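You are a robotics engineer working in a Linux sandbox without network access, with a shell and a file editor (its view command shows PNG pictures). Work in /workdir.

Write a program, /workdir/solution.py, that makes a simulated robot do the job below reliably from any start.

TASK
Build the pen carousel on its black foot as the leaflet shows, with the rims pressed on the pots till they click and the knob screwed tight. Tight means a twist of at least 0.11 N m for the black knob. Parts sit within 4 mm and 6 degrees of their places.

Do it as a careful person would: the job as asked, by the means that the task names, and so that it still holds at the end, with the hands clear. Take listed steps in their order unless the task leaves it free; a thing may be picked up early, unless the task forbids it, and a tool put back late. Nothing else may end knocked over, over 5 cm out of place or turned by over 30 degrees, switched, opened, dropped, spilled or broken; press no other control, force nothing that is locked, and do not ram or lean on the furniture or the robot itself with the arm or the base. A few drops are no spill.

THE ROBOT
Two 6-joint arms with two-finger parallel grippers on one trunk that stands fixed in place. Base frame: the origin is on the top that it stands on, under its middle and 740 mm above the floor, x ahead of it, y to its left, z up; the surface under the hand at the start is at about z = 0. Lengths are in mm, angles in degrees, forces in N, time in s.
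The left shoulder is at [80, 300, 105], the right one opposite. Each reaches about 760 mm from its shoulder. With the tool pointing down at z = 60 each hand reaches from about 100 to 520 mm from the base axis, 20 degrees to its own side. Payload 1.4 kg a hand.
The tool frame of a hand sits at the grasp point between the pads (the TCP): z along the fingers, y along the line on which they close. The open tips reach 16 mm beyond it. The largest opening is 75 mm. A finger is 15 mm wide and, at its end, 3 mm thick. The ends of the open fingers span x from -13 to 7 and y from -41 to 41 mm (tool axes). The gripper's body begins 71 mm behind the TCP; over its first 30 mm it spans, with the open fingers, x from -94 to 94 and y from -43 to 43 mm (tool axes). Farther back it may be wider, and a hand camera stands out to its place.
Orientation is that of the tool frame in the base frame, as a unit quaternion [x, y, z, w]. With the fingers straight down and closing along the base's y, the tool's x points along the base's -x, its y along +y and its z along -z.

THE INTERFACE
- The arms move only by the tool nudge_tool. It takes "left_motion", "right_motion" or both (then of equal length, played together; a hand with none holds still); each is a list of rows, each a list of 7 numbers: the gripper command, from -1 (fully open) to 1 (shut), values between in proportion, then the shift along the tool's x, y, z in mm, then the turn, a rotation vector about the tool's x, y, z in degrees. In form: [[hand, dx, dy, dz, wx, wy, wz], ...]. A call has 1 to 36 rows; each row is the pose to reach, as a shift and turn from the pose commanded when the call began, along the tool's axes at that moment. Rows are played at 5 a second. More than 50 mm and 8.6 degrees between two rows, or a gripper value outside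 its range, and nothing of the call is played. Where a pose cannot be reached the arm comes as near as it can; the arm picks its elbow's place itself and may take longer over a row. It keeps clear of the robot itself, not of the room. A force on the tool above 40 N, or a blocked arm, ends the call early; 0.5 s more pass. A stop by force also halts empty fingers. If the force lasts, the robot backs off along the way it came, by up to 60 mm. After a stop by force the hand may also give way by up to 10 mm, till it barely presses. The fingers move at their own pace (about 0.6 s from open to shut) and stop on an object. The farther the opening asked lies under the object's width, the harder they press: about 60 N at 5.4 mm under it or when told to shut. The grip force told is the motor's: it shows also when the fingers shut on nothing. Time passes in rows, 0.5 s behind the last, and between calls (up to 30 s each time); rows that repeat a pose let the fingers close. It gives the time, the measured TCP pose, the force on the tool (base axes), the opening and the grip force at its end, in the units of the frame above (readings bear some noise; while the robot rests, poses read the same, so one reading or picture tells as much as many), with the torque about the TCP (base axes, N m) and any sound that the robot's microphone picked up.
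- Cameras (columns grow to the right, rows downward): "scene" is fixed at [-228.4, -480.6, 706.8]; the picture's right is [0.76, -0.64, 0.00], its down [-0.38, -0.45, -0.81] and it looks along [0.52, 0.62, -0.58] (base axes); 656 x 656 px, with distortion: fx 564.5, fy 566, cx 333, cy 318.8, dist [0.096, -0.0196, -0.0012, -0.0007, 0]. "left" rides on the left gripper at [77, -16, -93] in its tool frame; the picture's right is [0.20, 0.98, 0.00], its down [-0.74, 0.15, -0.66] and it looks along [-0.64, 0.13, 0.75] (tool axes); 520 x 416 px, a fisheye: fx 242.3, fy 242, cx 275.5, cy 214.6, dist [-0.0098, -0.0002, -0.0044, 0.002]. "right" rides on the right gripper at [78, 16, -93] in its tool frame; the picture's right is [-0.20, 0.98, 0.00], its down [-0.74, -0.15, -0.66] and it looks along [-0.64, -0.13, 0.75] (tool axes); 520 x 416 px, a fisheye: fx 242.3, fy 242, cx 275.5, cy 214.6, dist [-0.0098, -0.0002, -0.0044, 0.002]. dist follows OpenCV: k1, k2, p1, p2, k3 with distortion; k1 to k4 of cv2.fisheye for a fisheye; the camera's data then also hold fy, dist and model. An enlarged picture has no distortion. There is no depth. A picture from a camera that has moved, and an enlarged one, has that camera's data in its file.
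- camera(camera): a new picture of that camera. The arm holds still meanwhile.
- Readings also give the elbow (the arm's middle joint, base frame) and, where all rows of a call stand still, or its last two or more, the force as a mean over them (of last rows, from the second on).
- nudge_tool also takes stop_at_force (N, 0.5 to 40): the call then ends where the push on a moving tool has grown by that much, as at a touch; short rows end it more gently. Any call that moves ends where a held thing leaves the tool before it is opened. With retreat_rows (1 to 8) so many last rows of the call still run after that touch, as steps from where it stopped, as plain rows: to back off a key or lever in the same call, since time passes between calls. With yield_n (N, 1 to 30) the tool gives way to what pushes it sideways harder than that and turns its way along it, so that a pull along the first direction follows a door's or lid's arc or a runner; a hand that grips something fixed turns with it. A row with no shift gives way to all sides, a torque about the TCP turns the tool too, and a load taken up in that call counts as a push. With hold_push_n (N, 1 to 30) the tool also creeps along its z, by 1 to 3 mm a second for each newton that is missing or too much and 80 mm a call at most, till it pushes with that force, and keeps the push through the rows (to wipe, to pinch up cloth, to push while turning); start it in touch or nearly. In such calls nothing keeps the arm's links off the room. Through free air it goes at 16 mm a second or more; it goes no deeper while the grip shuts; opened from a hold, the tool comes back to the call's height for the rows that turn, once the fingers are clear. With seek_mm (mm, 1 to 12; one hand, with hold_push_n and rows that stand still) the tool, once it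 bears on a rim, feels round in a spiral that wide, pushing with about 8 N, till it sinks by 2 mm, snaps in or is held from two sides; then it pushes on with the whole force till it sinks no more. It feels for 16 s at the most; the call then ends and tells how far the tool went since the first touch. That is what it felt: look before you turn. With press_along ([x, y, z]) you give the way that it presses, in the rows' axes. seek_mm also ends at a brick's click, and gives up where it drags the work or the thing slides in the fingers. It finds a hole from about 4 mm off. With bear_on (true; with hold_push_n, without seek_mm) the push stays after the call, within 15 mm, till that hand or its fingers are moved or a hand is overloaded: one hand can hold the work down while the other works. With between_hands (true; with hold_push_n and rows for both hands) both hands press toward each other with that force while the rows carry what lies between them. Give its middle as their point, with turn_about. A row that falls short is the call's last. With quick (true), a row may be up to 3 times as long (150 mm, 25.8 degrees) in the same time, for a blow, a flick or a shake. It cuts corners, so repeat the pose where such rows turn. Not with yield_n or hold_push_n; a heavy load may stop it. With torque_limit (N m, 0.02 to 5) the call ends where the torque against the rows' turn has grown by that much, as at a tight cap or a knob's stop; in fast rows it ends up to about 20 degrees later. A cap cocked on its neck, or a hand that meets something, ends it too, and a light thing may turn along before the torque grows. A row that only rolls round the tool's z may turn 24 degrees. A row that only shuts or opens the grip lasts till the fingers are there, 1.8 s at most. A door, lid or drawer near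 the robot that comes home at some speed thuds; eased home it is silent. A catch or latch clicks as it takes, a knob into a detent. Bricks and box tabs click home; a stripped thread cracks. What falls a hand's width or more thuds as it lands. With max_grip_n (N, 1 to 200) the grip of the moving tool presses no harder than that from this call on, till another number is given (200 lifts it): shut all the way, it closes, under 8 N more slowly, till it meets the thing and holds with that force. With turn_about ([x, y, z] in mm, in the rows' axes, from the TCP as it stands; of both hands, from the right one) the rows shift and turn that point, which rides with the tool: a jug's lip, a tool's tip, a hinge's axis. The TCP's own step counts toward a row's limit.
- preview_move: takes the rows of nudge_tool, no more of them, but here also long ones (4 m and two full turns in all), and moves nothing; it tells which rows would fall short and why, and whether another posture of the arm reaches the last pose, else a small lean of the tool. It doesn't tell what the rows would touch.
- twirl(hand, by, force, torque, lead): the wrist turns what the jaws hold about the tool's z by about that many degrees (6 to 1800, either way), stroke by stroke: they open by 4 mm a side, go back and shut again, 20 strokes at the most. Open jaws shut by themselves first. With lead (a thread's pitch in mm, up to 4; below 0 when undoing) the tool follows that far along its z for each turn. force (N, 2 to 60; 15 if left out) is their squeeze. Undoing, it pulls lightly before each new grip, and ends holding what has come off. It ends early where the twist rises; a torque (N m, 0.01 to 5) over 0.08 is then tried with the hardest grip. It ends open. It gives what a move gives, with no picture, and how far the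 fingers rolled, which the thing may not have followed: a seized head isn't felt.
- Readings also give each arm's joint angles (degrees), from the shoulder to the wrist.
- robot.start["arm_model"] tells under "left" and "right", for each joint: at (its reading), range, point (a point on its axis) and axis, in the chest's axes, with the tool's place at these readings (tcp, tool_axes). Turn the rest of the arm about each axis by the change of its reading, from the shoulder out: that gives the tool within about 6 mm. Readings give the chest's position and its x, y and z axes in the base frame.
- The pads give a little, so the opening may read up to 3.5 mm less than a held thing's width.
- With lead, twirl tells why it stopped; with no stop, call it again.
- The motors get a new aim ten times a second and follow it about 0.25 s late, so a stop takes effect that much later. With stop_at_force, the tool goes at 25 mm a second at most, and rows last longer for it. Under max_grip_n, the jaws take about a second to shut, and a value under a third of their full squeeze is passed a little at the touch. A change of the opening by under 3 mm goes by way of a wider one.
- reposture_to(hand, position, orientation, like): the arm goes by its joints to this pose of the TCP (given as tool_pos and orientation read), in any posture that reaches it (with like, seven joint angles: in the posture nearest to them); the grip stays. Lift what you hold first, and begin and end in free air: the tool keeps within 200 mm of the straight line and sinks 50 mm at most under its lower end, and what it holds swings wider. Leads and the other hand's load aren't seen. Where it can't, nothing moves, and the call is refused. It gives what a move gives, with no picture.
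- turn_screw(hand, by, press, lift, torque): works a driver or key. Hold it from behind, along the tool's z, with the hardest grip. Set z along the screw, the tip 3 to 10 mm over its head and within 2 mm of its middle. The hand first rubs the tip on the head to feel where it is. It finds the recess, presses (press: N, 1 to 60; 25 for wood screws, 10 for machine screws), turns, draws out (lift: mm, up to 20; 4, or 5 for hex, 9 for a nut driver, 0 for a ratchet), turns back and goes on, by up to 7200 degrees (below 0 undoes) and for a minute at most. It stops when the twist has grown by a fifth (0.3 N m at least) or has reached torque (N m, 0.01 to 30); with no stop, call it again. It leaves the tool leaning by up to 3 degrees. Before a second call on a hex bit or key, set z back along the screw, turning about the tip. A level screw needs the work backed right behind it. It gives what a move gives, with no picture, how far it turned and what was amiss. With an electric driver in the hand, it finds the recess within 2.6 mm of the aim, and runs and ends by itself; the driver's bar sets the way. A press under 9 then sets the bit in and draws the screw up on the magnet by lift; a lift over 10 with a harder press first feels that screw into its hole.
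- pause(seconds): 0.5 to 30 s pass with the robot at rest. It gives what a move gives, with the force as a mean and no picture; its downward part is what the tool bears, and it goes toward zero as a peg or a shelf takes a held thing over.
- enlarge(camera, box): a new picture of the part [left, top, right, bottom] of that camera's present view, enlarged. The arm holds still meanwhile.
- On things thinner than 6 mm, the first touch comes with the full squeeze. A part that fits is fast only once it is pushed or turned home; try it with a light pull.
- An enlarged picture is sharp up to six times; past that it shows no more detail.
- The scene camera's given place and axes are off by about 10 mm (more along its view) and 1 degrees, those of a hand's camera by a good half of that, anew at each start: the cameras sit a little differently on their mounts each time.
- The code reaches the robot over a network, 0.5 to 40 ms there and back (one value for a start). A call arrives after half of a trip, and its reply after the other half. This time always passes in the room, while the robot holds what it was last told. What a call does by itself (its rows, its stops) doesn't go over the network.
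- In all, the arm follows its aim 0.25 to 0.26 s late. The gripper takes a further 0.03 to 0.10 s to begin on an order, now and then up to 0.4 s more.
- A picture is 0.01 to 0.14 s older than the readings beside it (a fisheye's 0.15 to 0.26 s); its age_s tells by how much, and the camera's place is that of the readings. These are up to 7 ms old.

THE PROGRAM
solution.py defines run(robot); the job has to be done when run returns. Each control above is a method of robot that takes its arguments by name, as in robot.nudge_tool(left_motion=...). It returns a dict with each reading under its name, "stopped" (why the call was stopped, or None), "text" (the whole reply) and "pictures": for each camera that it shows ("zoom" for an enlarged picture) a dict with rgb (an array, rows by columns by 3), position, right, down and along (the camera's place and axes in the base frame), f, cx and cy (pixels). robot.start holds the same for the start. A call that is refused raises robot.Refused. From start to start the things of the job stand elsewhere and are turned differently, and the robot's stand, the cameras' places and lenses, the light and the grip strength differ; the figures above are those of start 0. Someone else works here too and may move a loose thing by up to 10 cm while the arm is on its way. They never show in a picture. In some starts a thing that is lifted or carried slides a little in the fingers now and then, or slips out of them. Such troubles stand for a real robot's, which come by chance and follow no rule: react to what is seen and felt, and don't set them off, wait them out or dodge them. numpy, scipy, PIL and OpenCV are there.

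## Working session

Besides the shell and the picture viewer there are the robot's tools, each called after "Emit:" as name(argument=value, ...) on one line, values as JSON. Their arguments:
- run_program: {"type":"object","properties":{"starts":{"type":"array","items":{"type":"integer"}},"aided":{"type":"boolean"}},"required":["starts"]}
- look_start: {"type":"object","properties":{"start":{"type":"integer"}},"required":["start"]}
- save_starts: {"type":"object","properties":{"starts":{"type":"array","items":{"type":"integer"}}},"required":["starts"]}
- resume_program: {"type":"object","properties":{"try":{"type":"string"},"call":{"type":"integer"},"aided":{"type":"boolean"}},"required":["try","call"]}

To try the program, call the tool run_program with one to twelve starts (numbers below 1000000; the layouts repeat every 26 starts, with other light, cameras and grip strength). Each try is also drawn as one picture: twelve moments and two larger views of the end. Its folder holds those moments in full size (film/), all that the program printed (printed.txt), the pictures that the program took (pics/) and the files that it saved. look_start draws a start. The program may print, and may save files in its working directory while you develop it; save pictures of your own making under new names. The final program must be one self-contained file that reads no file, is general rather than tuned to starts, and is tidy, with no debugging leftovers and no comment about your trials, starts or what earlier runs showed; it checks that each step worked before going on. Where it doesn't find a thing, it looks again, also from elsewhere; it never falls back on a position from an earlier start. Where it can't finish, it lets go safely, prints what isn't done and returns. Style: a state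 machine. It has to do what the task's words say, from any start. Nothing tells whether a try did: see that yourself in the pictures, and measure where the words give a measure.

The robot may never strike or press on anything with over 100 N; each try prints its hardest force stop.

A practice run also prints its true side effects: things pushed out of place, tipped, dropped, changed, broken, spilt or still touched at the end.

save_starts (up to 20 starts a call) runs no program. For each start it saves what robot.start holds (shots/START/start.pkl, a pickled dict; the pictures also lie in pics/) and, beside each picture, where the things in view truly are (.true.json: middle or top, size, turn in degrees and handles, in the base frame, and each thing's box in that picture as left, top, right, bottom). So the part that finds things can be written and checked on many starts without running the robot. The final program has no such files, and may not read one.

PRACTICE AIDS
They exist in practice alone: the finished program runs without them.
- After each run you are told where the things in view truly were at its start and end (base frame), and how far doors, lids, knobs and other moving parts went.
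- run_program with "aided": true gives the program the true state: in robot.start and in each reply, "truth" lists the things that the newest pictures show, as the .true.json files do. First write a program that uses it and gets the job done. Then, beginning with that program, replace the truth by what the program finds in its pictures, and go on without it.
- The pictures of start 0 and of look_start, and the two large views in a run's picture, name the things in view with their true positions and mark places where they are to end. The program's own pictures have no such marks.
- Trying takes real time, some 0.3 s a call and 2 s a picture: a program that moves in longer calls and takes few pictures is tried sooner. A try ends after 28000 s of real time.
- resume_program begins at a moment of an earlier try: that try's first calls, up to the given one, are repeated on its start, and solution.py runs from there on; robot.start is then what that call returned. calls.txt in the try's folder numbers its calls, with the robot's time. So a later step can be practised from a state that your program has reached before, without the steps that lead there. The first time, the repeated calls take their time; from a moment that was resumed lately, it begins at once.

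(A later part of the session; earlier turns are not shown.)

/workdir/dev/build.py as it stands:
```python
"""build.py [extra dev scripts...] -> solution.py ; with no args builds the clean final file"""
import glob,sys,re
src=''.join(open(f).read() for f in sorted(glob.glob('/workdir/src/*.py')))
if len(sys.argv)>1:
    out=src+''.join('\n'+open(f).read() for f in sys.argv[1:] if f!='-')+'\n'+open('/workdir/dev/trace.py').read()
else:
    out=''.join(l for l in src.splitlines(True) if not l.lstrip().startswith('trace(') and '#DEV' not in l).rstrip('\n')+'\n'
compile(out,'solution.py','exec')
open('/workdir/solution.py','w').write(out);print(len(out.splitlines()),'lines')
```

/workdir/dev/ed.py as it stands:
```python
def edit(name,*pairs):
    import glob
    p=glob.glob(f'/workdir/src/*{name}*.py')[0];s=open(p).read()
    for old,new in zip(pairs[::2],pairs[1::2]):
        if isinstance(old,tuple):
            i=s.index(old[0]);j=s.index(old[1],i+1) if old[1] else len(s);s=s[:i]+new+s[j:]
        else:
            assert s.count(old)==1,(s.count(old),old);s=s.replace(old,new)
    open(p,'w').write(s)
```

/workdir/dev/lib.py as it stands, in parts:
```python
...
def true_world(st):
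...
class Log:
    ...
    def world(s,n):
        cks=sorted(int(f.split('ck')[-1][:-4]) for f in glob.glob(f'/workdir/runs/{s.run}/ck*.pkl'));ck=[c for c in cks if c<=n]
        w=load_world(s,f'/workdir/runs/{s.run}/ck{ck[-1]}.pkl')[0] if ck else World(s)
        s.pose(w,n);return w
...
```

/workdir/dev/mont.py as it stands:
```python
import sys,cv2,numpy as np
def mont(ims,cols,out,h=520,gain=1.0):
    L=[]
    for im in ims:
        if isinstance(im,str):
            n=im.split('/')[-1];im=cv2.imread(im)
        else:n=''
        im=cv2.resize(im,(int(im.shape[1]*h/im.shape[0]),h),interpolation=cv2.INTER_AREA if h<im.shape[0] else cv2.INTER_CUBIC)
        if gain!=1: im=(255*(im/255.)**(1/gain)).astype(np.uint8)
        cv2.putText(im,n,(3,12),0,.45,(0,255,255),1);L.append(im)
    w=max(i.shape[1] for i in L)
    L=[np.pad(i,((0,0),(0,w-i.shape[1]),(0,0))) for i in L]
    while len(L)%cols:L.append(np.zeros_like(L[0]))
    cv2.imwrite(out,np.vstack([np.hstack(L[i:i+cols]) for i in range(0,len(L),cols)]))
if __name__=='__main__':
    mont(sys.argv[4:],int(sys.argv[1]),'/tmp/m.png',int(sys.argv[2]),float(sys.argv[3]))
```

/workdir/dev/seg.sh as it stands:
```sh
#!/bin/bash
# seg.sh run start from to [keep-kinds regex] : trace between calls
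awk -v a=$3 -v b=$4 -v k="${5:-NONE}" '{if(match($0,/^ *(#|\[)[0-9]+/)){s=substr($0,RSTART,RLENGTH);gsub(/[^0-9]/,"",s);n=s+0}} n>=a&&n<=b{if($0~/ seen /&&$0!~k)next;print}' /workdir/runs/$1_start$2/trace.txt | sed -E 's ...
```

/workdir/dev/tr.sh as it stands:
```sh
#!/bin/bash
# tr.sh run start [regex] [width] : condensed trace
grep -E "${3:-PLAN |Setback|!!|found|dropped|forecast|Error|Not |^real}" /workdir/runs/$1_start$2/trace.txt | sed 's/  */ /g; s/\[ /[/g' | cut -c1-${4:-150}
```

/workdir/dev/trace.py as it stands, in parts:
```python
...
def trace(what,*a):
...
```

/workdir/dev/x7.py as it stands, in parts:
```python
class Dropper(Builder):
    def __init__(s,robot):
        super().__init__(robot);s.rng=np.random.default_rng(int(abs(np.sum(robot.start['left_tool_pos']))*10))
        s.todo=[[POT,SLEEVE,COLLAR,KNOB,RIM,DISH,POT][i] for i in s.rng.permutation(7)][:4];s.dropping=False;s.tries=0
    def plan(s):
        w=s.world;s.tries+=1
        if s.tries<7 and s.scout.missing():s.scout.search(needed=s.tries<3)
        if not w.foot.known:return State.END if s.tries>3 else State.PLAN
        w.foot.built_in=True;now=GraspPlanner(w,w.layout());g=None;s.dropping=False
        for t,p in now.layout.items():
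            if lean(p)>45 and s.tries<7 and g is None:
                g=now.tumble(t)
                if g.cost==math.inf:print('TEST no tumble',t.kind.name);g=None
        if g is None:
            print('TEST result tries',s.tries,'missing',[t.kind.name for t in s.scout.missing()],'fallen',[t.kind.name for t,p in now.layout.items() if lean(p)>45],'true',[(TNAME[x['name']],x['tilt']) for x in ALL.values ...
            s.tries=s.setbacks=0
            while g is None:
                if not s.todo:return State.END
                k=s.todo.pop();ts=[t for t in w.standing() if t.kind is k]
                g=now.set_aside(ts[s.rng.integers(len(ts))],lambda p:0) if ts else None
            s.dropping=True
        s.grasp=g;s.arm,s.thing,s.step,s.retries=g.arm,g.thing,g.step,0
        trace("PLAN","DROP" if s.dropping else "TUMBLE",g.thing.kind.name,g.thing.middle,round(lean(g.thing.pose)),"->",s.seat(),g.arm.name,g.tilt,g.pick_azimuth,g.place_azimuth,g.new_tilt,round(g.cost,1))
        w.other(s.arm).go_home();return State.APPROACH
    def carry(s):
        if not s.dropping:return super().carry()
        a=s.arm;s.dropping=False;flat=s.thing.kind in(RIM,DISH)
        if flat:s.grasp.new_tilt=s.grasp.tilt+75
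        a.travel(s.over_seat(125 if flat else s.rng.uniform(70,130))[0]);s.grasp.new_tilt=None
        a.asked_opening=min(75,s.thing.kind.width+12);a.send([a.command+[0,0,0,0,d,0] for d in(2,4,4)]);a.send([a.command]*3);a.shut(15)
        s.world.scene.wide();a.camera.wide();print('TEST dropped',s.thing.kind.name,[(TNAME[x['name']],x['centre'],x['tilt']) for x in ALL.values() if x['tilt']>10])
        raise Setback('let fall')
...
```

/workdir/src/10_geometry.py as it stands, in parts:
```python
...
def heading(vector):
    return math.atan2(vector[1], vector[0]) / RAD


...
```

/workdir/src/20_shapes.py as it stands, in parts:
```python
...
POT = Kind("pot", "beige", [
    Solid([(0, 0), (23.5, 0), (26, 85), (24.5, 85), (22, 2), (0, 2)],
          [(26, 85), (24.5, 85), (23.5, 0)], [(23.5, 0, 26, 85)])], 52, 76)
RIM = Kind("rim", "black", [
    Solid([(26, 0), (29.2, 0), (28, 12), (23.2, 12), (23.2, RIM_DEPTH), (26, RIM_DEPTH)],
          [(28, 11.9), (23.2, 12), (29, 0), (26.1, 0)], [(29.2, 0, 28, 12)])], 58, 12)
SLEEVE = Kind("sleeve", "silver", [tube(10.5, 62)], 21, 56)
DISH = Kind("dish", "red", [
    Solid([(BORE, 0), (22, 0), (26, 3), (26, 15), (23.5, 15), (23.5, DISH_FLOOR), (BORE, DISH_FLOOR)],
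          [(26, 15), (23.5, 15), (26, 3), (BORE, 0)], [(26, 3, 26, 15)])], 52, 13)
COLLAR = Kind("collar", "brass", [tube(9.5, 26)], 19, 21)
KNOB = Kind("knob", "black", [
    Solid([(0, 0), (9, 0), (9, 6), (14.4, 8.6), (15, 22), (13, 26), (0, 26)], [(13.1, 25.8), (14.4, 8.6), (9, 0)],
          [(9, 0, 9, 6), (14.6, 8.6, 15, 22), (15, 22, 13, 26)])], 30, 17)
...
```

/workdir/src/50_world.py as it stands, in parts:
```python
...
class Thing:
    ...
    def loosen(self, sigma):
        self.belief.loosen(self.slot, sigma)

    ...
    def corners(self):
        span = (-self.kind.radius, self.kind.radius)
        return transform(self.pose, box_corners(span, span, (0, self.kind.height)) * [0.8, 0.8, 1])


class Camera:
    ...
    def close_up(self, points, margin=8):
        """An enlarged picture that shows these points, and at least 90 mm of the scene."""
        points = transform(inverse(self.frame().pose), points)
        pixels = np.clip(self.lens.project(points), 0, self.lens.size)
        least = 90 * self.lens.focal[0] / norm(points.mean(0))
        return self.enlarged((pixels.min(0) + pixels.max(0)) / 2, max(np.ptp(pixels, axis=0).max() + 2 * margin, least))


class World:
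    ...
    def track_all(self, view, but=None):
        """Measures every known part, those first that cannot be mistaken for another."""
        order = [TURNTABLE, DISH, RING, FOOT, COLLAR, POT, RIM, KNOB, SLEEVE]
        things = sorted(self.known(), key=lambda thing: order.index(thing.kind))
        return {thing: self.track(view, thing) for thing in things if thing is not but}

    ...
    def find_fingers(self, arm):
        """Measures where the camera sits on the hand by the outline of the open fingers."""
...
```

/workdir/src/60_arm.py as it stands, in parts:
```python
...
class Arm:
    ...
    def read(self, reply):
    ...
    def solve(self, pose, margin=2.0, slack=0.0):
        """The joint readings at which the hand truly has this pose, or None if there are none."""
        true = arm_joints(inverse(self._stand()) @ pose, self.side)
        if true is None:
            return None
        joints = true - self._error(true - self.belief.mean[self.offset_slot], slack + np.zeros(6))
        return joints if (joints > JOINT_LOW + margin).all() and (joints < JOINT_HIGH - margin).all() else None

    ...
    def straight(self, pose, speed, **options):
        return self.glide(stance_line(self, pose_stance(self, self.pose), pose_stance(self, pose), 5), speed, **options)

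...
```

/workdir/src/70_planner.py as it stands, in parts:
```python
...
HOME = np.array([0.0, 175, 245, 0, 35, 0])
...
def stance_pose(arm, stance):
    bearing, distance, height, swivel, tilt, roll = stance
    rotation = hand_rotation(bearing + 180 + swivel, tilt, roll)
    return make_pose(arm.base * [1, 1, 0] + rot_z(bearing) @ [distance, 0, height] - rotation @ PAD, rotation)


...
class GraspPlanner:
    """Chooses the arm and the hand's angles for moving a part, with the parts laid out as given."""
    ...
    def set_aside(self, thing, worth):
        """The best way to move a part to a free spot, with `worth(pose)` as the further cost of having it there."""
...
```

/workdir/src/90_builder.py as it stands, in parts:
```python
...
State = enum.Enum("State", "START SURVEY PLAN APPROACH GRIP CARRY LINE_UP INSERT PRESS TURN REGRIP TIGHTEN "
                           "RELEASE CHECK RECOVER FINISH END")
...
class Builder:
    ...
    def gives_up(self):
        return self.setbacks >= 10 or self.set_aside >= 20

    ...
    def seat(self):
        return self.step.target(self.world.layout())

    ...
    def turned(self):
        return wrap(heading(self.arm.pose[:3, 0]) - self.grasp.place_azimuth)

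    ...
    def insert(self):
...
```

```bash
cd /workdir && cat > /tmp/e.py <<'EOF'
import sys;sys.path.insert(0,'/workdir/dev')
from ed import edit
edit('builder',
'"START SURVEY PLAN APPROACH GRIP CARRY LINE_UP INSERT PRESS TURN REGRIP TIGHTEN "\n                           "RELEASE','"START CALIBRATE SURVEY PLAN APPROACH GRIP CARRY LINE_UP INSERT PRESS TURN REGRIP "\n                           "TIGHTEN RELEASE',
'''            if not self.world.find_fingers(arm):
                self.world.find_fingers(arm)
        return State.SURVEY
''','''        return State.CALIBRATE

    def calibrate(self):
        """Has each hand's camera find its fingers, if need be against another background."""
        for arm in self.world.arms:
            turns = iter([(-12, 0), (0, 15), (-12, -15)])
            while not self.world.find_fingers(arm):
                bearing, tilt = next(turns, (None, None))
                if bearing is None:
                    print(f"The {arm.name} camera doesn't find its fingers.")
                    return State.FINISH
                arm.straight(stance_pose(arm, HOME + [bearing * arm.side, 40, 0, 0, tilt, 0]), 38)
        return State.SURVEY
''',
'''            if self.retries > 2 or self.gives_up():
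''','''            if self.retries > 2 or self.gives_up():
                self.world.failed_grasps.append(self.grasp)
''',
'''        for step in self.steps:
            if not step.done:
                print(f"Not done''','''        if self.world.foot.built_in:
            self.may_have_swung(3, 10)
            self.world.track_all(self.world.scene.close_up(self.world.foot.corners(), 40))
        for step in self.steps:
            if not step.done:
                print(f"Not done''',
'''            world.foot.loosen([0.4, 0.4, 0, 0, 0, 0])
            if world.turntable.built_in:
                world.turntable.loosen([0.1, 0.1, 0, 0.2, 0.2, 2])
''','''            self.may_have_swung(0.4, 2)
''',
'''        world.foot.loosen([35, 35, 0, 0, 0, 15 * world.turntable.built_in])
''','''        self.may_have_swung(35, 15)
''',
'''    def check_foot(self''','''    def may_have_swung(self, distance, angle):
        """Allows for the foot having slid and the turntable having turned."""
        self.world.foot.loosen([distance, distance, 0, 0, 0, 0])
        if self.world.turntable.built_in:
            self.world.turntable.loosen([0.1, 0.1, 0, 0.2, 0.2, angle])

    def check_foot(self''')
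EOF
python3 /tmp/e.py && cat > /tmp/f.py <<'EOF'
exec(open('/workdir/dev/lib.py').read())
w=true_world(0)
for a in w.arms:
    for b,t in [(-12, 0), (0, 15), (-12, -15),(-12,-10)]:print(a.solve(stance_pose(a,HOME+[b*a.side,40,0,0,t,0])))
EOF
python3 /tmp/f.py; sed -i 's/s.grasp.new_tilt=s.grasp.tilt+75/s.grasp.new_tilt=s.grasp.tilt+70/; s/a.travel(s.over_seat(125 if flat/a.travel(s.over_seat(135 if flat/' dev/x7.py; (python3 dev/plan0.py 0 1 2 3 4 5 6 > /tmp/t1.txt 2>&1 & python3 dev/plan0.py 7 8 9 10 11 12 > /tmp/t2.txt 2>&1; wait; cat /tmp/t1.txt /tmp/t2.txt | grep -oP "^\d+|ASIDE\S+|\S*!!\S*|\d+s$" | tr '\n' ' ')
```

```text
[ 12.   -28.28  99.11  74.16  90.     0.  ]
[  0.   -42.71 112.83  59.89  90.    -0.  ]
None
[ 12.   -18.76  90.18  83.58  90.     0.  ]
[ 12.   -28.28  99.11  74.16  90.    -0.  ]
[ -0.   -42.71 112.83  59.89  90.     0.  ]
None
[ 12.   -18.76  90.18  83.58  90.    -0.  ]
0 51s 1 46s 2 ASIDE-ring:l-12/0.3/3.1(12s) ASIDE-dish:l30/0.2/0.7 67s 3 ASIDE-pot:l30/0.0/0.2 41s 4 ASIDE-pot:l30/0.0/0.3 ASIDE-eeve:l30/0.0/0.2 32s 5 ASIDE-dish:l30/0.0/0.5 39s 6 ASIDE-dish:l30/0.0/1.3 ASIDE-ring:l0/0.2/2.0 ASIDE-eeve:l0/0.6/2.3 50s 7 49s 8 ASIDE-ring:l-12/3.4/6.2(10s) ASIDE-dish:l30/0.0/0.3 62s 9 ASIDE-pot:l30/0.0/0.2 48s 10 ASIDE-dish:l30/0.1/1.8 ASIDE-eeve:l45/0.0/0.7 ASIDE-llar:l51/4.9/11.3(9s) 44s 11 ASIDE-dish:l30/0.0/0.3 ASIDE-llar:l0/3.8/5.3 42s 12 ASIDE-dish:l30/2.4/2.6 27s 
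```

```bash
cd /workdir && sed -i 's/(0, 15), (-12, -15)\]/(0, 15), (-12, -10)]/' src/90_builder.py && python3 - <<'EOF'
p='/workdir/dev/x7.py';s=open(p).read()
s=s.replace("                g=now.set_aside(","                now.TILTS=(-25,) if k in(RIM,DISH,KNOB,COLLAR,SLEEVE) and s.rng.random()<.8 else GraspPlanner.TILTS\n                g=now.set_aside(")
s=s.replace("flat=s.thing.kind in(RIM,DISH)","flat=s.grasp.tilt==-25 or s.thing.kind in(SLEEVE,COLLAR,KNOB)").replace("s.grasp.new_tilt=s.grasp.tilt+70","s.grasp.new_tilt=85;s.grasp.place_azimuth=heading(s.seat()-a.base)+180").replace("135 if flat","115 if flat")
s=s.replace("[POT,SLEEVE,COLLAR,KNOB,RIM,DISH,POT][i] for i in s.rng.permutation(7)][:4]","[POT,SLEEVE,COLLAR,KNOB,RIM,DISH][i] for i in s.rng.permutation(6)][:5]").replace("s.tries<7","s.tries<6")
open(p,'w').write(s)
EOF
python3 dev/build.py dev/x7.py; cat > dev/dt.sh <<'EOF'
#!/bin/bash
r=$1;shift
for s in $@; do echo "== $s $(tail -1 /workdir/runs/${r}_start$s/trace.txt)"; /workdir/dev/tr.sh $r $s "PLAN [DT]|Setback: [^l]|!! call [0-9]+ [^N]|found|dropped|TEST|Error" 130 | sed -E 's/ t=[0-9]+//; s/\.[0-9]*//g; s/TEST result tries 1 missing \[\] fallen \[\] true \[\]/OK/;s/(PLAN DROP \w+).*/\1/' | awk '/OK|TEST/{p=1}p' | uniq -c | sed 's/^ *1 //'; done
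EOF
chmod +x dev/dt.sh
```

```text
2531 lines
```

Emit:
run_program(starts=[28,34,35,36,37,38], aided=true)

```text
start 28: the program ran to its end; ended at 261 s after 300 calls; force stops 0; side effects: none; picture: runs/023_start28/film.png
truly, at the start (base frame, mm): blue bearing ring middle [132.0, 227.0, 6.0], turned 74.0 degrees; wooden turntable middle [324.0, 304.0, 19.0], turned -98.0 degrees; long silver sleeve middle [273.0, -2.0, 31.0], turned -118.0 degrees; red clip dish middle [438.0, 137.0, 8.0], turned 91.0 degrees; brass collar middle [344.0, 12.0, 13.0], turned 11.0 degrees; small pen pot middle [455.0, -142.0, 43.0], turned 83.0 degrees; small pen pot middle [137.0, 126.0, 43.0], turned -108.0 degrees; small pen pot middle [452.0, -61.0, 43.0], turned -128.0 degrees; black knob middle [467.0, 57.0, 13.0], turned -46.0 degrees; black pot rim middle [96.0, 2.0, 6.0], turned -162.0 degrees; black pot rim middle [90.0, -117.0, 6.0], turned -5.0 degrees; black pot rim middle [240.0, -71.0, 6.0], turned -5.0 degrees; yellow foam core middle [365.0, -290.0, 7.0], turned -90.0 degrees; white sole plate middle [445.0, -290.0, 9.0], turned -90.0 degrees; grey felt pad middle [380.0, -182.0, 7.0], turned -90.0 degrees; eraser shell middle [285.0, -290.0, 10.0], turned -90.0 degrees
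truly, at the end (base frame, mm): blue bearing ring middle [132.0, 227.0, 6.0], turned 74.0 degrees; wooden turntable middle [324.0, 304.0, 19.0], turned -98.0 degrees; long silver sleeve middle [279.0, -7.0, 31.0], turned -131.0 degrees; red clip dish middle [439.0, 138.0, 8.0], turned 91.0 degrees; brass collar middle [344.0, 12.0, 13.0], turned 11.0 degrees; small pen pot middle [175.0, -28.0, 43.0], turned 56.0 degrees; small pen pot middle [137.0, 126.0, 43.0], turned -108.0 degrees; small pen pot middle [452.0, -61.0, 43.0], turned -128.0 degrees; black knob middle [468.0, 57.0, 13.0], turned -46.0 degrees; black pot rim middle [96.0, 2.0, 6.0], turned -162.0 degrees; black pot rim middle [90.0, -117.0, 6.0], turned -5.0 degrees; black pot rim middle [240.0, -71.0, 6.0], turned -5.0 degrees; carousel foot middle [300.0, 120.0, 84.0], turned -90.0 degrees; grey felt pad middle [287.0, -182.0, 7.0], turned -93.0 degrees; grey felt pad middle [380.0, -182.0, 7.0], turned -90.0 degrees; round magnet middle [210.0, -220.0, 6.0], turned 90.0 degrees
      [300] right+ sleeve seen 0.81 sup 0.76 col 1.00 sur 4.3 tw [ 1.3  1.5 -6.4 -0.3  0.8 -0.1] 
TEST result tries 1 missing [] fallen [] true []
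real 314 cpu 47 calls 300 t 257.3

start 34: the program ran to its end; ended at 261 s after 214 calls; force stops 0; side effects: none; picture: runs/023_start34/film.png
truly, at the start (base frame, mm): blue bearing ring middle [112.0, 221.0, 6.0], turned -2.0 degrees; wooden turntable middle [386.0, 328.0, 19.0], turned -170.0 degrees; long silver sleeve middle [122.0, 145.0, 31.0], turned 10.0 degrees; red clip dish middle [427.0, 148.0, 8.0], turned -95.0 degrees; brass collar middle [214.0, 245.0, 13.0], turned 33.0 degrees; small pen pot middle [154.0, -88.0, 43.0], turned 30.0 degrees; small pen pot middle [544.0, -144.0, 43.0], turned -137.0 degrees; small pen pot middle [467.0, -7.0, 43.0], turned -94.0 degrees; black knob middle [439.0, 79.0, 13.0], turned -33.0 degrees; black pot rim middle [130.0, 47.0, 6.0], turned -75.0 degrees; black pot rim middle [337.0, -13.0, 6.0], turned 63.0 degrees; black pot rim middle [377.0, -106.0, 6.0], turned 72.0 degrees; yellow foam core middle [365.0, -290.0, 7.0], turned -90.0 degrees; white sole plate middle [445.0, -290.0, 9.0], turned -90.0 degrees; grey felt pad middle [380.0, -182.0, 7.0], turned -90.0 degrees; eraser shell middle [285.0, -290.0, 10.0], turned -90.0 degrees
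truly, at the end (base frame, mm): blue bearing ring middle [112.0, 221.0, 6.0], turned -2.0 degrees; wooden turntable middle [386.0, 328.0, 19.0], turned -170.0 degrees; long silver sleeve middle [121.0, 144.0, 31.0], turned 10.0 degrees; red clip dish middle [428.0, 149.0, 8.0], turned -95.0 degrees; brass collar middle [216.0, 246.0, 13.0], turned 35.0 degrees; small pen pot middle [154.0, -88.0, 43.0], turned 30.0 degrees; small pen pot middle [544.0, -144.0, 43.0], turned -137.0 degrees; small pen pot middle [472.0, -30.0, 43.0], turned -109.0 degrees; black knob middle [439.0, 79.0, 13.0], turned -33.0 degrees; black pot rim middle [130.0, 47.0, 6.0], turned -75.0 degrees; black pot rim middle [250.0, -1.0, 6.0], turned 60.0 degrees; black pot rim middle [377.0, -106.0, 6.0], turned 72.0 degrees; carousel foot middle [300.0, 120.0, 84.0], turned -90.0 degrees; leaflet middle [619.0, 158.0, 133.0], turned -89.0 degrees; round magnet middle [210.0, -220.0, 6.0], turned 90.0 degrees; round magnet middle [210.0, -275.0, 6.0], turned 90.0 degrees
#214 t=261 STATE PLAN
TEST result tries 1 missing [] fallen [] true []
real 299 cpu 81 calls 214 t 260.7

start 35: the program ran to its end; ended at 201 s after 145 calls; force stops 0; side effects: none; picture: runs/023_start35/film.png
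truly, at the start (base frame, mm): blue bearing ring middle [361.0, 263.0, 6.0], turned 3.0 degrees; wooden turntable middle [221.0, 299.0, 19.0], turned -96.0 degrees; long silver sleeve middle [377.0, 212.0, 31.0], turned 11.0 degrees; red clip dish middle [75.0, 113.0, 8.0], turned -125.0 degrees; brass collar middle [455.0, -139.0, 13.0], turned -63.0 degrees; small pen pot middle [164.0, 61.0, 43.0], turned 1.0 degrees; small pen pot middle [420.0, 107.0, 43.0], turned 101.0 degrees; small pen pot middle [295.0, 7.0, 43.0], turned -139.0 degrees; black knob middle [348.0, -91.0, 13.0], turned -37.0 degrees; black pot rim middle [246.0, -93.0, 6.0], turned 93.0 degrees; black pot rim middle [134.0, -31.0, 6.0], turned -59.0 degrees; black pot rim middle [411.0, 16.0, 6.0], turned 78.0 degrees; yellow foam core middle [365.0, -290.0, 7.0], turned -90.0 degrees; white sole plate middle [445.0, -290.0, 9.0], turned -90.0 degrees; eraser shell middle [285.0, -290.0, 10.0], turned -90.0 degrees; grey felt pad middle [380.0, -182.0, 7.0], turned -90.0 degrees
truly, at the end (base frame, mm): blue bearing ring middle [361.0, 263.0, 6.0], turned 3.0 degrees; wooden turntable middle [221.0, 299.0, 19.0], turned -96.0 degrees; long silver sleeve middle [377.0, 215.0, 31.0], turned 11.0 degrees; red clip dish middle [75.0, 113.0, 8.0], turned -125.0 degrees; brass collar middle [454.0, -137.0, 13.0], turned -62.0 degrees; small pen pot middle [148.0, 72.0, 43.0], turned 91.0 degrees; small pen pot middle [420.0, 107.0, 43.0], turned 101.0 degrees; small pen pot middle [295.0, 7.0, 43.0], turned -139.0 degrees; black knob middle [348.0, -91.0, 13.0], turned -37.0 degrees; black pot rim middle [212.0, -14.0, 6.0], turned -12.0 degrees; black pot rim middle [134.0, -31.0, 6.0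], turned -59.0 degrees; black pot rim middle [411.0, 16.0, 6.0], turned 78.0 degrees; round magnet middle [210.0, -220.0, 6.0], turned 90.0 degrees; round magnet middle [210.0, -275.0, 6.0], turned 90.0 degrees; round magnet middle [210.0, -330.0, 6.0], turned 90.0 degrees; eraser shell middle [285.0, -290.0, 10.0], turned -90.0 degrees
#145 t=201 STATE PLAN
TEST result tries 1 missing [] fallen [] true []
real 190 cpu 32 calls 145 t 200.7

start 36: the program ran to its end; ended at 152 s after 101 calls; force stops 0; side effects: none; picture: runs/023_start36/film.png
truly, at the start (base frame, mm): blue bearing ring middle [324.0, 382.0, 6.0], turned -121.0 degrees; wooden turntable middle [631.0, 446.0, 19.0], turned -138.0 degrees; long silver sleeve middle [683.0, 326.0, 31.0], turned 9.0 degrees; red clip dish middle [559.0, 185.0, 8.0], turned -138.0 degrees; brass collar middle [737.0, 363.0, 13.0], turned 130.0 degrees; small pen pot middle [394.0, 428.0, 43.0], turned 67.0 degrees; small pen pot middle [334.0, 261.0, 43.0], turned 46.0 degrees; small pen pot middle [400.0, 198.0, 43.0], turned 132.0 degrees; black knob middle [499.0, 80.0, 13.0], turned 127.0 degrees; black pot rim middle [216.0, 334.0, 6.0], turned 123.0 degrees; black pot rim middle [416.0, 60.0, 6.0], turned 47.0 degrees; black pot rim middle [481.0, 155.0, 6.0], turned -143.0 degrees; carousel foot middle [509.0, 297.0, 84.0], turned -135.0 degrees; leaflet middle [343.0, -336.0, 133.0], turned -135.0 degrees; grey felt pad middle [296.0, 83.0, 7.0], turned -135.0 degrees; grey felt pad middle [352.0, 27.0, 7.0], turned -135.0 degrees
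truly, at the end (base frame, mm): blue bearing ring middle [324.0, 382.0, 6.0], turned -121.0 degrees; wooden turntable middle [631.0, 446.0, 19.0], turned -138.0 degrees; long silver sleeve middle [683.0, 326.0, 31.0], turned 9.0 degrees; red clip dish middle [371.0, 152.0, 8.0], turned -19.0 degrees; brass collar middle [737.0, 363.0, 13.0], turned 130.0 degrees; small pen pot middle [394.0, 428.0, 43.0], turned 67.0 degrees; small pen pot middle [345.0, 275.0, 43.0], turned 151.0 degrees; small pen pot middle [401.0, 200.0, 43.0], turned 132.0 degrees; black knob middle [499.0, 80.0, 13.0], turned 127.0 degrees; black pot rim middle [216.0, 334.0, 6.0], turned 123.0 degrees; black pot rim middle [416.0, 60.0, 6.0], turned 47.0 degrees; black pot rim middle [481.0, 155.0, 6.0], turned -143.0 degrees; carousel foot middle [509.0, 297.0, 84.0], turned -135.0 degrees; grey felt pad middle [296.0, 83.0, 7.0], turned -135.0 degrees; leaflet middle [343.0, -336.0, 133.0], turned -135.0 degrees; round magnet middle [205.0, 120.0, 6.0], turned 45.0 degrees
#101 t=152 STATE PLAN
TEST result tries 2 missing [] fallen [] true []
real 144 cpu 24 calls 101 t 152.2

start 37: the program ran to its end; ended at 401 s after 262 calls; force stops 0; side effects: none; picture: runs/023_start37/film.png
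truly, at the start (base frame, mm): blue bearing ring middle [177.0, 418.0, 6.0], turned -155.0 degrees; wooden turntable middle [331.0, 401.0, 19.0], turned -95.0 degrees; long silver sleeve middle [485.0, 374.0, 31.0], turned -126.0 degrees; red clip dish middle [419.0, 256.0, 8.0], turned -73.0 degrees; brass collar middle [158.0, 287.0, 13.0], turned -45.0 degrees; small pen pot middle [449.0, 142.0, 43.0], turned -168.0 degrees; small pen pot middle [345.0, 93.0, 43.0], turned -84.0 degrees; small pen pot middle [218.0, 97.0, 43.0], turned 62.0 degrees; black knob middle [256.0, -25.0, 13.0], turned 99.0 degrees; black pot rim middle [117.0, 77.0, 6.0], turned -24.0 degrees; black pot rim middle [345.0, 0.0, 6.0], turned 70.0 degrees; black pot rim middle [438.0, 1.0, 6.0], turned -76.0 degrees; carousel foot middle [300.0, 220.0, 84.0], turned -90.0 degrees; yellow foam core middle [365.0, -190.0, 7.0], turned -90.0 degrees; white sole plate middle [445.0, -190.0, 9.0], turned -90.0 degrees; eraser shell middle [285.0, -190.0, 10.0], turned -90.0 degrees
truly, at the end (base frame, mm): blue bearing ring middle [177.0, 418.0, 6.0], turned -155.0 degrees; wooden turntable middle [331.0, 401.0, 19.0], turned -95.0 degrees; long silver sleeve middle [483.0, 372.0, 31.0], turned -126.0 degrees; red clip dish middle [419.0, 256.0, 8.0], turned -73.0 degrees; brass collar middle [159.0, 287.0, 13.0], turned -45.0 degrees; small pen pot middle [449.0, 142.0, 43.0], turned -168.0 degrees; small pen pot middle [345.0, 93.0, 43.0], turned -84.0 degrees; small pen pot middle [152.0, 93.0, 43.0], turned -36.0 degrees; black knob middle [256.0, -25.0, 13.0], turned 99.0 degrees; black pot rim middle [274.0, 50.0, 6.0], turned -38.0 degrees; black pot rim middle [345.0, 0.0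, 6.0], turned 70.0 degrees; black pot rim middle [438.0, 1.0, 6.0], turned -76.0 degrees; carousel foot middle [300.0, 220.0, 84.0], turned -90.0 degrees; round magnet middle [210.0, -230.0, 6.0], turned 90.0 degrees; round magnet middle [210.0, -175.0, 6.0], turned 90.0 degrees; eraser shell middle [285.0, -190.0, 10.0], turned -90.0 degrees
#262 t=401 STATE PLAN
TEST result tries 1 missing [] fallen [] true []
real 350 cpu 72 calls 262 t 400.7

start 38: the program ran to its end; ended at 240 s after 168 calls; force stops 0; side effects: none; picture: runs/023_start38/film.png
truly, at the start (base frame, mm): blue bearing ring middle [448.0, 383.0, 6.0], turned -81.0 degrees; wooden turntable middle [663.0, 427.0, 19.0], turned -173.0 degrees; long silver sleeve middle [415.0, 455.0, 31.0], turned 101.0 degrees; red clip dish middle [614.0, 207.0, 8.0], turned 23.0 degrees; brass collar middle [534.0, 90.0, 13.0], turned 140.0 degrees; small pen pot middle [373.0, 514.0, 43.0], turned -131.0 degrees; small pen pot middle [373.0, 145.0, 43.0], turned -65.0 degrees; small pen pot middle [532.0, 169.0, 43.0], turned 33.0 degrees; black knob middle [245.0, 150.0, 13.0], turned -150.0 degrees; black pot rim middle [337.0, 362.0, 6.0], turned 42.0 degrees; black pot rim middle [264.0, 281.0, 6.0], turned 148.0 degrees; black pot rim middle [434.0, 51.0, 6.0], turned -30.0 degrees; leaflet middle [343.0, -336.0, 133.0], turned -135.0 degrees; carousel foot middle [509.0, 297.0, 84.0], turned -135.0 degrees; white sole plate middle [322.0, -95.0, 9.0], turned -135.0 degrees; grey felt pad middle [296.0, 83.0, 7.0], turned -135.0 degrees
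truly, at the end (base frame, mm): blue bearing ring middle [448.0, 383.0, 6.0], turned -81.0 degrees; wooden turntable middle [663.0, 427.0, 19.0], turned -173.0 degrees; long silver sleeve middle [415.0, 452.0, 31.0], turned 101.0 degrees; red clip dish middle [614.0, 207.0, 8.0], turned 23.0 degrees; brass collar middle [534.0, 90.0, 13.0], turned 140.0 degrees; small pen pot middle [358.0, 475.0, 43.0], turned -107.0 degrees; small pen pot middle [373.0, 145.0, 43.0], turned -65.0 degrees; small pen pot middle [532.0, 169.0, 43.0], turned 33.0 degrees; black knob middle [136.0, 298.0, 13.0], turned 65.0 degrees; black pot rim middle [337.0, 362.0, 6.0], turned 42.0 degrees; black pot rim middle [264.0, 281.0, 6.0], turned 148.0 degrees; black pot rim middle [434.0, 51.0, 6.0], turned -30.0 degrees; carousel foot middle [509.0, 297.0, 84.0], turned -135.0 degrees; leaflet middle [343.0, -336.0, 133.0], turned -135.0 degrees; white sole plate middle [322.0, -95.0, 9.0], turned -135.0 degrees; yellow foam core middle [265.0, -39.0, 7.0], turned -135.0 degrees
TEST no tumble knob
TEST result tries 1 missing [] fallen ['knob'] true [('knob', 180)]
real 259 cpu 71 calls 168 t 239.6
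```

```bash
cd /workdir && dev/dt.sh 023 28 34 35 36 37 38 | grep -v "^OK" | tr '\n' '|' | sed -E 's/ #[0-9]+ PLAN DROP \w+\| +3 Setback: the (left|right) arm has no free way\|//g' | tr '|' '\n'
```

```text
== 28 real 314 cpu 47 calls 300 t 257.3
 #200 PLAN DROP pot
TEST dropped pot [('pot', [329, -192, 25], 88)]
 #223 found pot [329 -194 24] 88 77
 #224 PLAN TUMBLE pot [329 -194 22] 87 -> [175 -30 0 ] right 38 -91 135 -52 1
TEST result tries 2 missing [] fallen [] true []
 #283 PLAN DROP sleeve
 !! call 294 stopped in row 8 (right hand): the held thing left the tool; the commanded pose is now the measured one ['stopped in 
Setback: the sleeve has slipped out of the fingers
 #298 found sleeve [277 -9 34] 0 87
== 34 real 299 cpu 81 calls 214 t 260.7
 #65 PLAN DROP rim
Setback: the rim is no longer where it was
 #78 found rim [244 1 7] 0 71
 #81 dropped rim [244 1 7]
 #83 found rim [244 1 6] 178 56
 #86 dropped rim [244 1 7]
 #87 found rim [138 66 -15] 178 64
 #87 found rim [244 1 7] 0 54
 #90 dropped rim [244 1 6]
 #110 found rim [246 2 6] 175 49
 #113 dropped rim [245 3 7]
 #120 found rim [371 -179 5] 179 48
 #122 dropped rim [371 -180 4 ]
TEST result tries 1 missing ['rim'] fallen [] true []
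 #171 found rim [244 1 7] 0 70
 #173 PLAN DROP pot
Setback: the left arm has no free way
== 35 real 190 cpu 32 calls 145 t 200.7
 #69 PLAN DROP rim
TEST dropped rim []
 #93 found rim [219 -8 5] 1 70
 #118 PLAN DROP pot
TEST dropped pot []
 #141 found pot [152 75 43] 0 91
 #143 PLAN DROP dish
Setback: the left arm has no free way
== 36 real 144 cpu 24 calls 101 t 152.2
 #34 PLAN DROP dish
TEST dropped dish []
 #58 found dish [379 159 6] 1 87
 #59 PLAN DROP pot
TEST dropped pot [('pot', [278, 202, 25], 88)]
 #80 found pot [285 209 24] 88 85
 #81 PLAN TUMBLE pot [285 209 22] 89 -> [366 282 0 ] left -15 67 180 65 1
TEST result tries 2 missing [] fallen [] true []
== 37 real 350 cpu 72 calls 262 t 400.7
 #49 PLAN DROP rim
TEST dropped rim []
 #71 found rim [268 47 7] 177 71
 #72 PLAN TUMBLE rim [268 46 5 ] 177 -> [117 91 0 ] left 0 90 90 0 17
Setback: the rim is no longer where it was
 #84 found rim [264 44 6] 174 84
 #85 PLAN TUMBLE rim [264 45 6] 179 -> [118 91 0 ] left -25 75 75 55 20
Setback: the rim is no longer where it was
 #95 found rim [265 46 5] 1 85
TEST result tries 3 missing [] fallen [] true []
 #96 PLAN DROP pot
TEST dropped pot []
 #119 found pot [145 92 43] 177 50
 #120 PLAN TUMBLE pot [145 91 45] 178 -> [169 41 0 ] right -42 135 255 38 7
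 #140 PLAN TUMBLE pot [165 38 24] 99 -> [445 316 0 ] left 38 74 60 -52 1
TEST result tries 3 missing [] fallen [] true [('pot', 180)]
 #167 PLAN DROP knob
Setback: the pot is no longer where it was
 #175 found pot [441 304 34 ] 180 84
 #176 PLAN TUMBLE pot [439 304 38] 180 -> [171 43 0 ] left 54 180 240 -26 7
 #196 PLAN TUMBLE pot [168 38 25] 89 -> [146 93 0 ] right 38 -119 135 -52 1
TEST result tries 3 missing [] fallen [] true []
== 38 real 259 cpu 71 calls 168 t 239.6
 #50 PLAN DROP pot
TEST dropped pot [('pot', [412, 218, 25], 88)]
 #72 found pot [410 222 28] 89 73
 #74 PLAN TUMBLE pot [412 222 28] 89 -> [309 200 0 ] left 30 150 225 30 16
 #94 PLAN TUMBLE pot [306 199 25] 89 -> [358 476 0 ] left -15 239 210 65 3
TEST result tries 3 missing [] fallen [] true []
 #113 PLAN DROP knob
TEST dropped knob [('knob', [136, 298, 13], 180)]
 #138 found knob [140 302 48] 8 82
TEST result tries 1 missing [] fallen [] true [('knob', 180)]
 #139 PLAN DROP rim
Setback: the knob is no longer where it was
 #146 found knob [135 298 16 ] 180 82
TEST no tumble knob
TEST result tries 1 missing [] fallen ['knob'] true [('knob', 180)]
TEST no tumble knob
TEST result tries 1 missing [] fallen ['knob'] true [('knob', 180)]
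```

```bash
cd /workdir && dev/seg.sh 023 34 76 91 rim 130 | grep -v "sur 0\.[0-9] tw.*\] $"; dev/seg.sh 023 34 171 176 NONE; dev/seg.sh 023 28 20 300 NONE | grep -E "travel|found|dropped|STATE PLAN" | awk 'NR<32' | cut -c1-80
```

```text
#77 STATE PLAN
 #78 found rim [244.38 1.08 7.39] 0 71
 [80] left+ rim seen 1.00 sup 0.37 col 0.83 sur 10.1 tw [7.6 5.5 -8.9 -0.6 -0.1 -0.1] MISS
 [80] left+ rim seen 1.00 sup 0.34 col 0.82 sur 15.2 tw [7.4 3.7 -3.6 -11.2 -14.1 -0. ] MISS
 #81 dropped rim [244.54 1.14 7.25]
 #83 found rim [244.89 1.84 6.59] 178 56
 [84] right+ rim seen 1.00 sup 0.39 col 0.89 sur 5.0 tw [2.8 -4.9 3.8 0.4 1. -0. ] MISS
 [84] right+ rim seen 1.00 sup 0.38 col 0.90 sur 0.2 tw [0.5 -1.2 1.2 1.8 0.5 -0. ] MISS
 [85] left+ rim seen 1.00 sup 0.38 col 0.71 sur 3.6 tw [6.3 -5.7 -0.7 1.2 4.7 0. ] MISS
 [85] left+ rim seen 1.00 sup 0.50 col 0.82 sur 1.1 tw [7.3 -5.8 3.3 -2.7 -0. 0. ] MISS
 [86] scene+ rim seen 0.95 sup 0.32 col 0.87 sur 0.2 tw [2.5 -2.6 2.7 -0. -1.6 0. ] MISS
 [86] scene+ rim seen 0.95 sup 0.32 col 0.87 sur 0.2 tw [2.5 -2.6 2.7 -0.1 -1.5 0. ] MISS
 #86 dropped rim [244.65 1.42 7.03]
 #87 found rim [138.31 66.85 -15.38] 178 64
 [87] scene+ rim seen 0.81 sup 0.43 col 0.92 sur 9.7 tw [-4.2 4.3 1.3 9.7 11. 0. ] MISS
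 #87 found rim [244.33 1.13 7.63] 0 54
 [89] left+ rim seen 1.00 sup 0.31 col 0.75 sur 5.8 tw [3.6 4.7 -5.4 0.3 0.3 -0. ] MISS
 [89] left+ rim seen 1.00 sup 0.36 col 0.81 sur 10.8 tw [5.5 5.3 -1.5 9.1 11.2 -0. ] MISS
 #90 dropped rim [244.86 1.45 6.81]
 #171 found rim [244.41 1.49 7.24] 0 70
TEST result tries 1 missing [] fallen [] true []
 #173 PLAN DROP pot [463.02 -1.05 42.49] 0 -> [469.22 -25.43 0. ] left 30 150 135 None 0.4
#173 STATE APPROACH
 #173 travel left [-36.73 503.19 125. 6.73 30. 0. ] [52, 4]
 #20 travel left [-59.62 240. 215. 20. 22. -0. ] [14]
 #23 travel left [0. 175. 245. 0. 35. -0.] [20, 18]
 #27 travel right [45.46 295. 245. 0. 35. -0. ] [23]
 #30 travel right [65.39 240. 215. -20. 22. -0. ] [15]
 #33 travel right [0. 175. 245. 0. 35. -0.] [21, 19]
#49 STATE PLAN
 #76 travel right [19.47 175. 245. 0. 35. -0. ] [7]
 #77 travel left [-48.03 255. 235. 0. 25. -0. ] [22]
 #100 travel left [-13.05 220. 235. 0. 25. -0. ] [15]
 #121 travel left [-23.07 378.72 235. -45. 35. -0. ] [24]
 #133 travel left [-1.7 175. 245. 0. 35. -0. ] [30]
 #134 travel right [53.65 255. 235. 0. 25. 0. ] [13, 19]
 #152 travel right [18.65 220. 235. 0. 25. -0. ] [16]
 #175 travel right [28.71 400. 235. 45. 35. 0. ] [26]
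 #177 found blue ring [129.9 229.65 5.45] 0 86
 #178 travel right [19.59 175. 245. 0. 35. -0. ] [30]
 #179 travel left [-45.35 405.44 125. 0.35 30. -0. ] [16, 21]
 #183 travel left [-45.35 405.51 52.87 0.35 30. -0. ] [8]
 #190 travel left [-70.64 343.59 131.47 -0. 85. 0. ] None
 #191 travel left [-70.68 343.93 30.6 0.03 85. 0. ] None
 #192 travel left [-70.66 344.91 30.8 0.02 85. 0. ] None
 #193 travel left [-45.39 406.38 32.58 0.39 30. -0. ] [2]
#200 STATE PLAN
 #200 travel left [-1.73 175. 245. 0. 35. -0. ] [13, 34]
 #202 travel right [21.48 426.11 125. -21.48 30. -0. ] [32]
 #205 travel right [21.49 426.2 108.22 -21.49 30. -0. ] [2]
 #211 travel right [33.82 349.7 175.67 -3.82 30.22 -0. ] [6, 12]
TEST dropped pot [('pot', [329.0, -192.0, 25.0], 88)]
#220 STATE PLAN
 #223 found pot [329.57 -194.62 24.02] 88 77
 #224 travel right [14.98 278.14 125. 73.18 38. -0. ] [26]
```

```bash
cd /workdir && dev/seg.sh 023 34 174 180 NONE | head; dev/seg.sh 023 34 78 81 rim | grep -v "sur 0\.[0-2] "; python3 dev/ov.py 023_start34 4 360 78:rim 79 80 81 && cp /tmp/m.png /tmp/a.png; dev/seg.sh 023 37 117 120 pot | tail -5; dev/seg.sh 023 37 69 72 rim | tail -4;  dev/seg.sh 023 38 136 139 knob | tail -4; python3 dev/ov.py 023_start37 4 360 119:pot 120:pot 71:rim 72:rim;  python3 -c "
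import cv2,numpy as np
a,b=cv2.imread('/tmp/a.png'),cv2.imread('/tmp/m.png');w=max(a.shape[1],b.shape[1]);cv2.imwrite('/tmp/m.png',np.vstack([np.pad(x,((0,0),(0,w-x.shape[1]),(0,0))) for x in(a,b)]))"
```

```text
 #177 travel left [-36.73 503.37 108. 6.73 30. -0. ] [2]
 settle 0 [-0.3 -0.8 2.97] 0.5
 #179 settled [-0.3 -0.8 2.97]
#179 STATE GRIP
 #78 found rim [244.38 1.08 7.39] 0 71
 [79] right+ rim seen 1.00 sup 0.64 col 0.99 sur 0.3 tw [0.9 0.7 -0.1 0. -0.2 0.1] 
 [80] left+ rim seen 1.00 sup 0.37 col 0.83 sur 10.1 tw [7.6 5.5 -8.9 -0.6 -0.1 -0.1] MISS
 [80] left+ rim seen 1.00 sup 0.34 col 0.82 sur 15.2 tw [7.4 3.7 -3.6 -11.2 -14.1 -0. ] MISS
 #81 dropped rim [244.54 1.14 7.25]
 [119] left+ pot seen 1.00 sup 0.80 col 0.56 sur 0.2 tw [-2.1 -1.5 -2.3 0.3 2.9 -0. ] 
 [120] left+ pot seen 1.00 sup 0.49 col 0.68 sur 3.1 tw [0.4 -2.8 -3.4 -0.8 -0.4 0. ] MISS
 [120] left+ pot seen 1.00 sup 0.62 col 0.69 sur 0.4 tw [0.5 -0.2 -0.6 -1.8 -1.8 -0. ] 
 #120 PLAN TUMBLE pot [145.15 91.73 45.26] 178 -> [169.62 41.69 0. ] right -42 135 255 38.0 7.8
 #120 travel left [15.45 175. 245. 0. 35. -0. ] [34]
 [72] right+ rim seen 1.00 sup 0.55 col 0.83 sur 0.2 tw [1.1 1.3 3.6 -0.3 0. 0. ] 
 #72 PLAN TUMBLE rim [268.88 46.94 5.8 ] 177 -> [117.73 91.66 0. ] left 0 90 90 0 17.8
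#72 STATE APPROACH
 #72 travel left [-50.42 327.94 125. -39.58 0. -0. ] [6]
TEST result tries 1 missing [] fallen [] true [('knob', 180)]
 #139 PLAN DROP rim [435.92 52.85 6.22] 0 -> [284.16 175. 0. ] left -25 45 75 None 6.7
#139 STATE APPROACH
 #139 travel left [-33.32 449.87 125. -101.68 -25. -0. ] [64]
```

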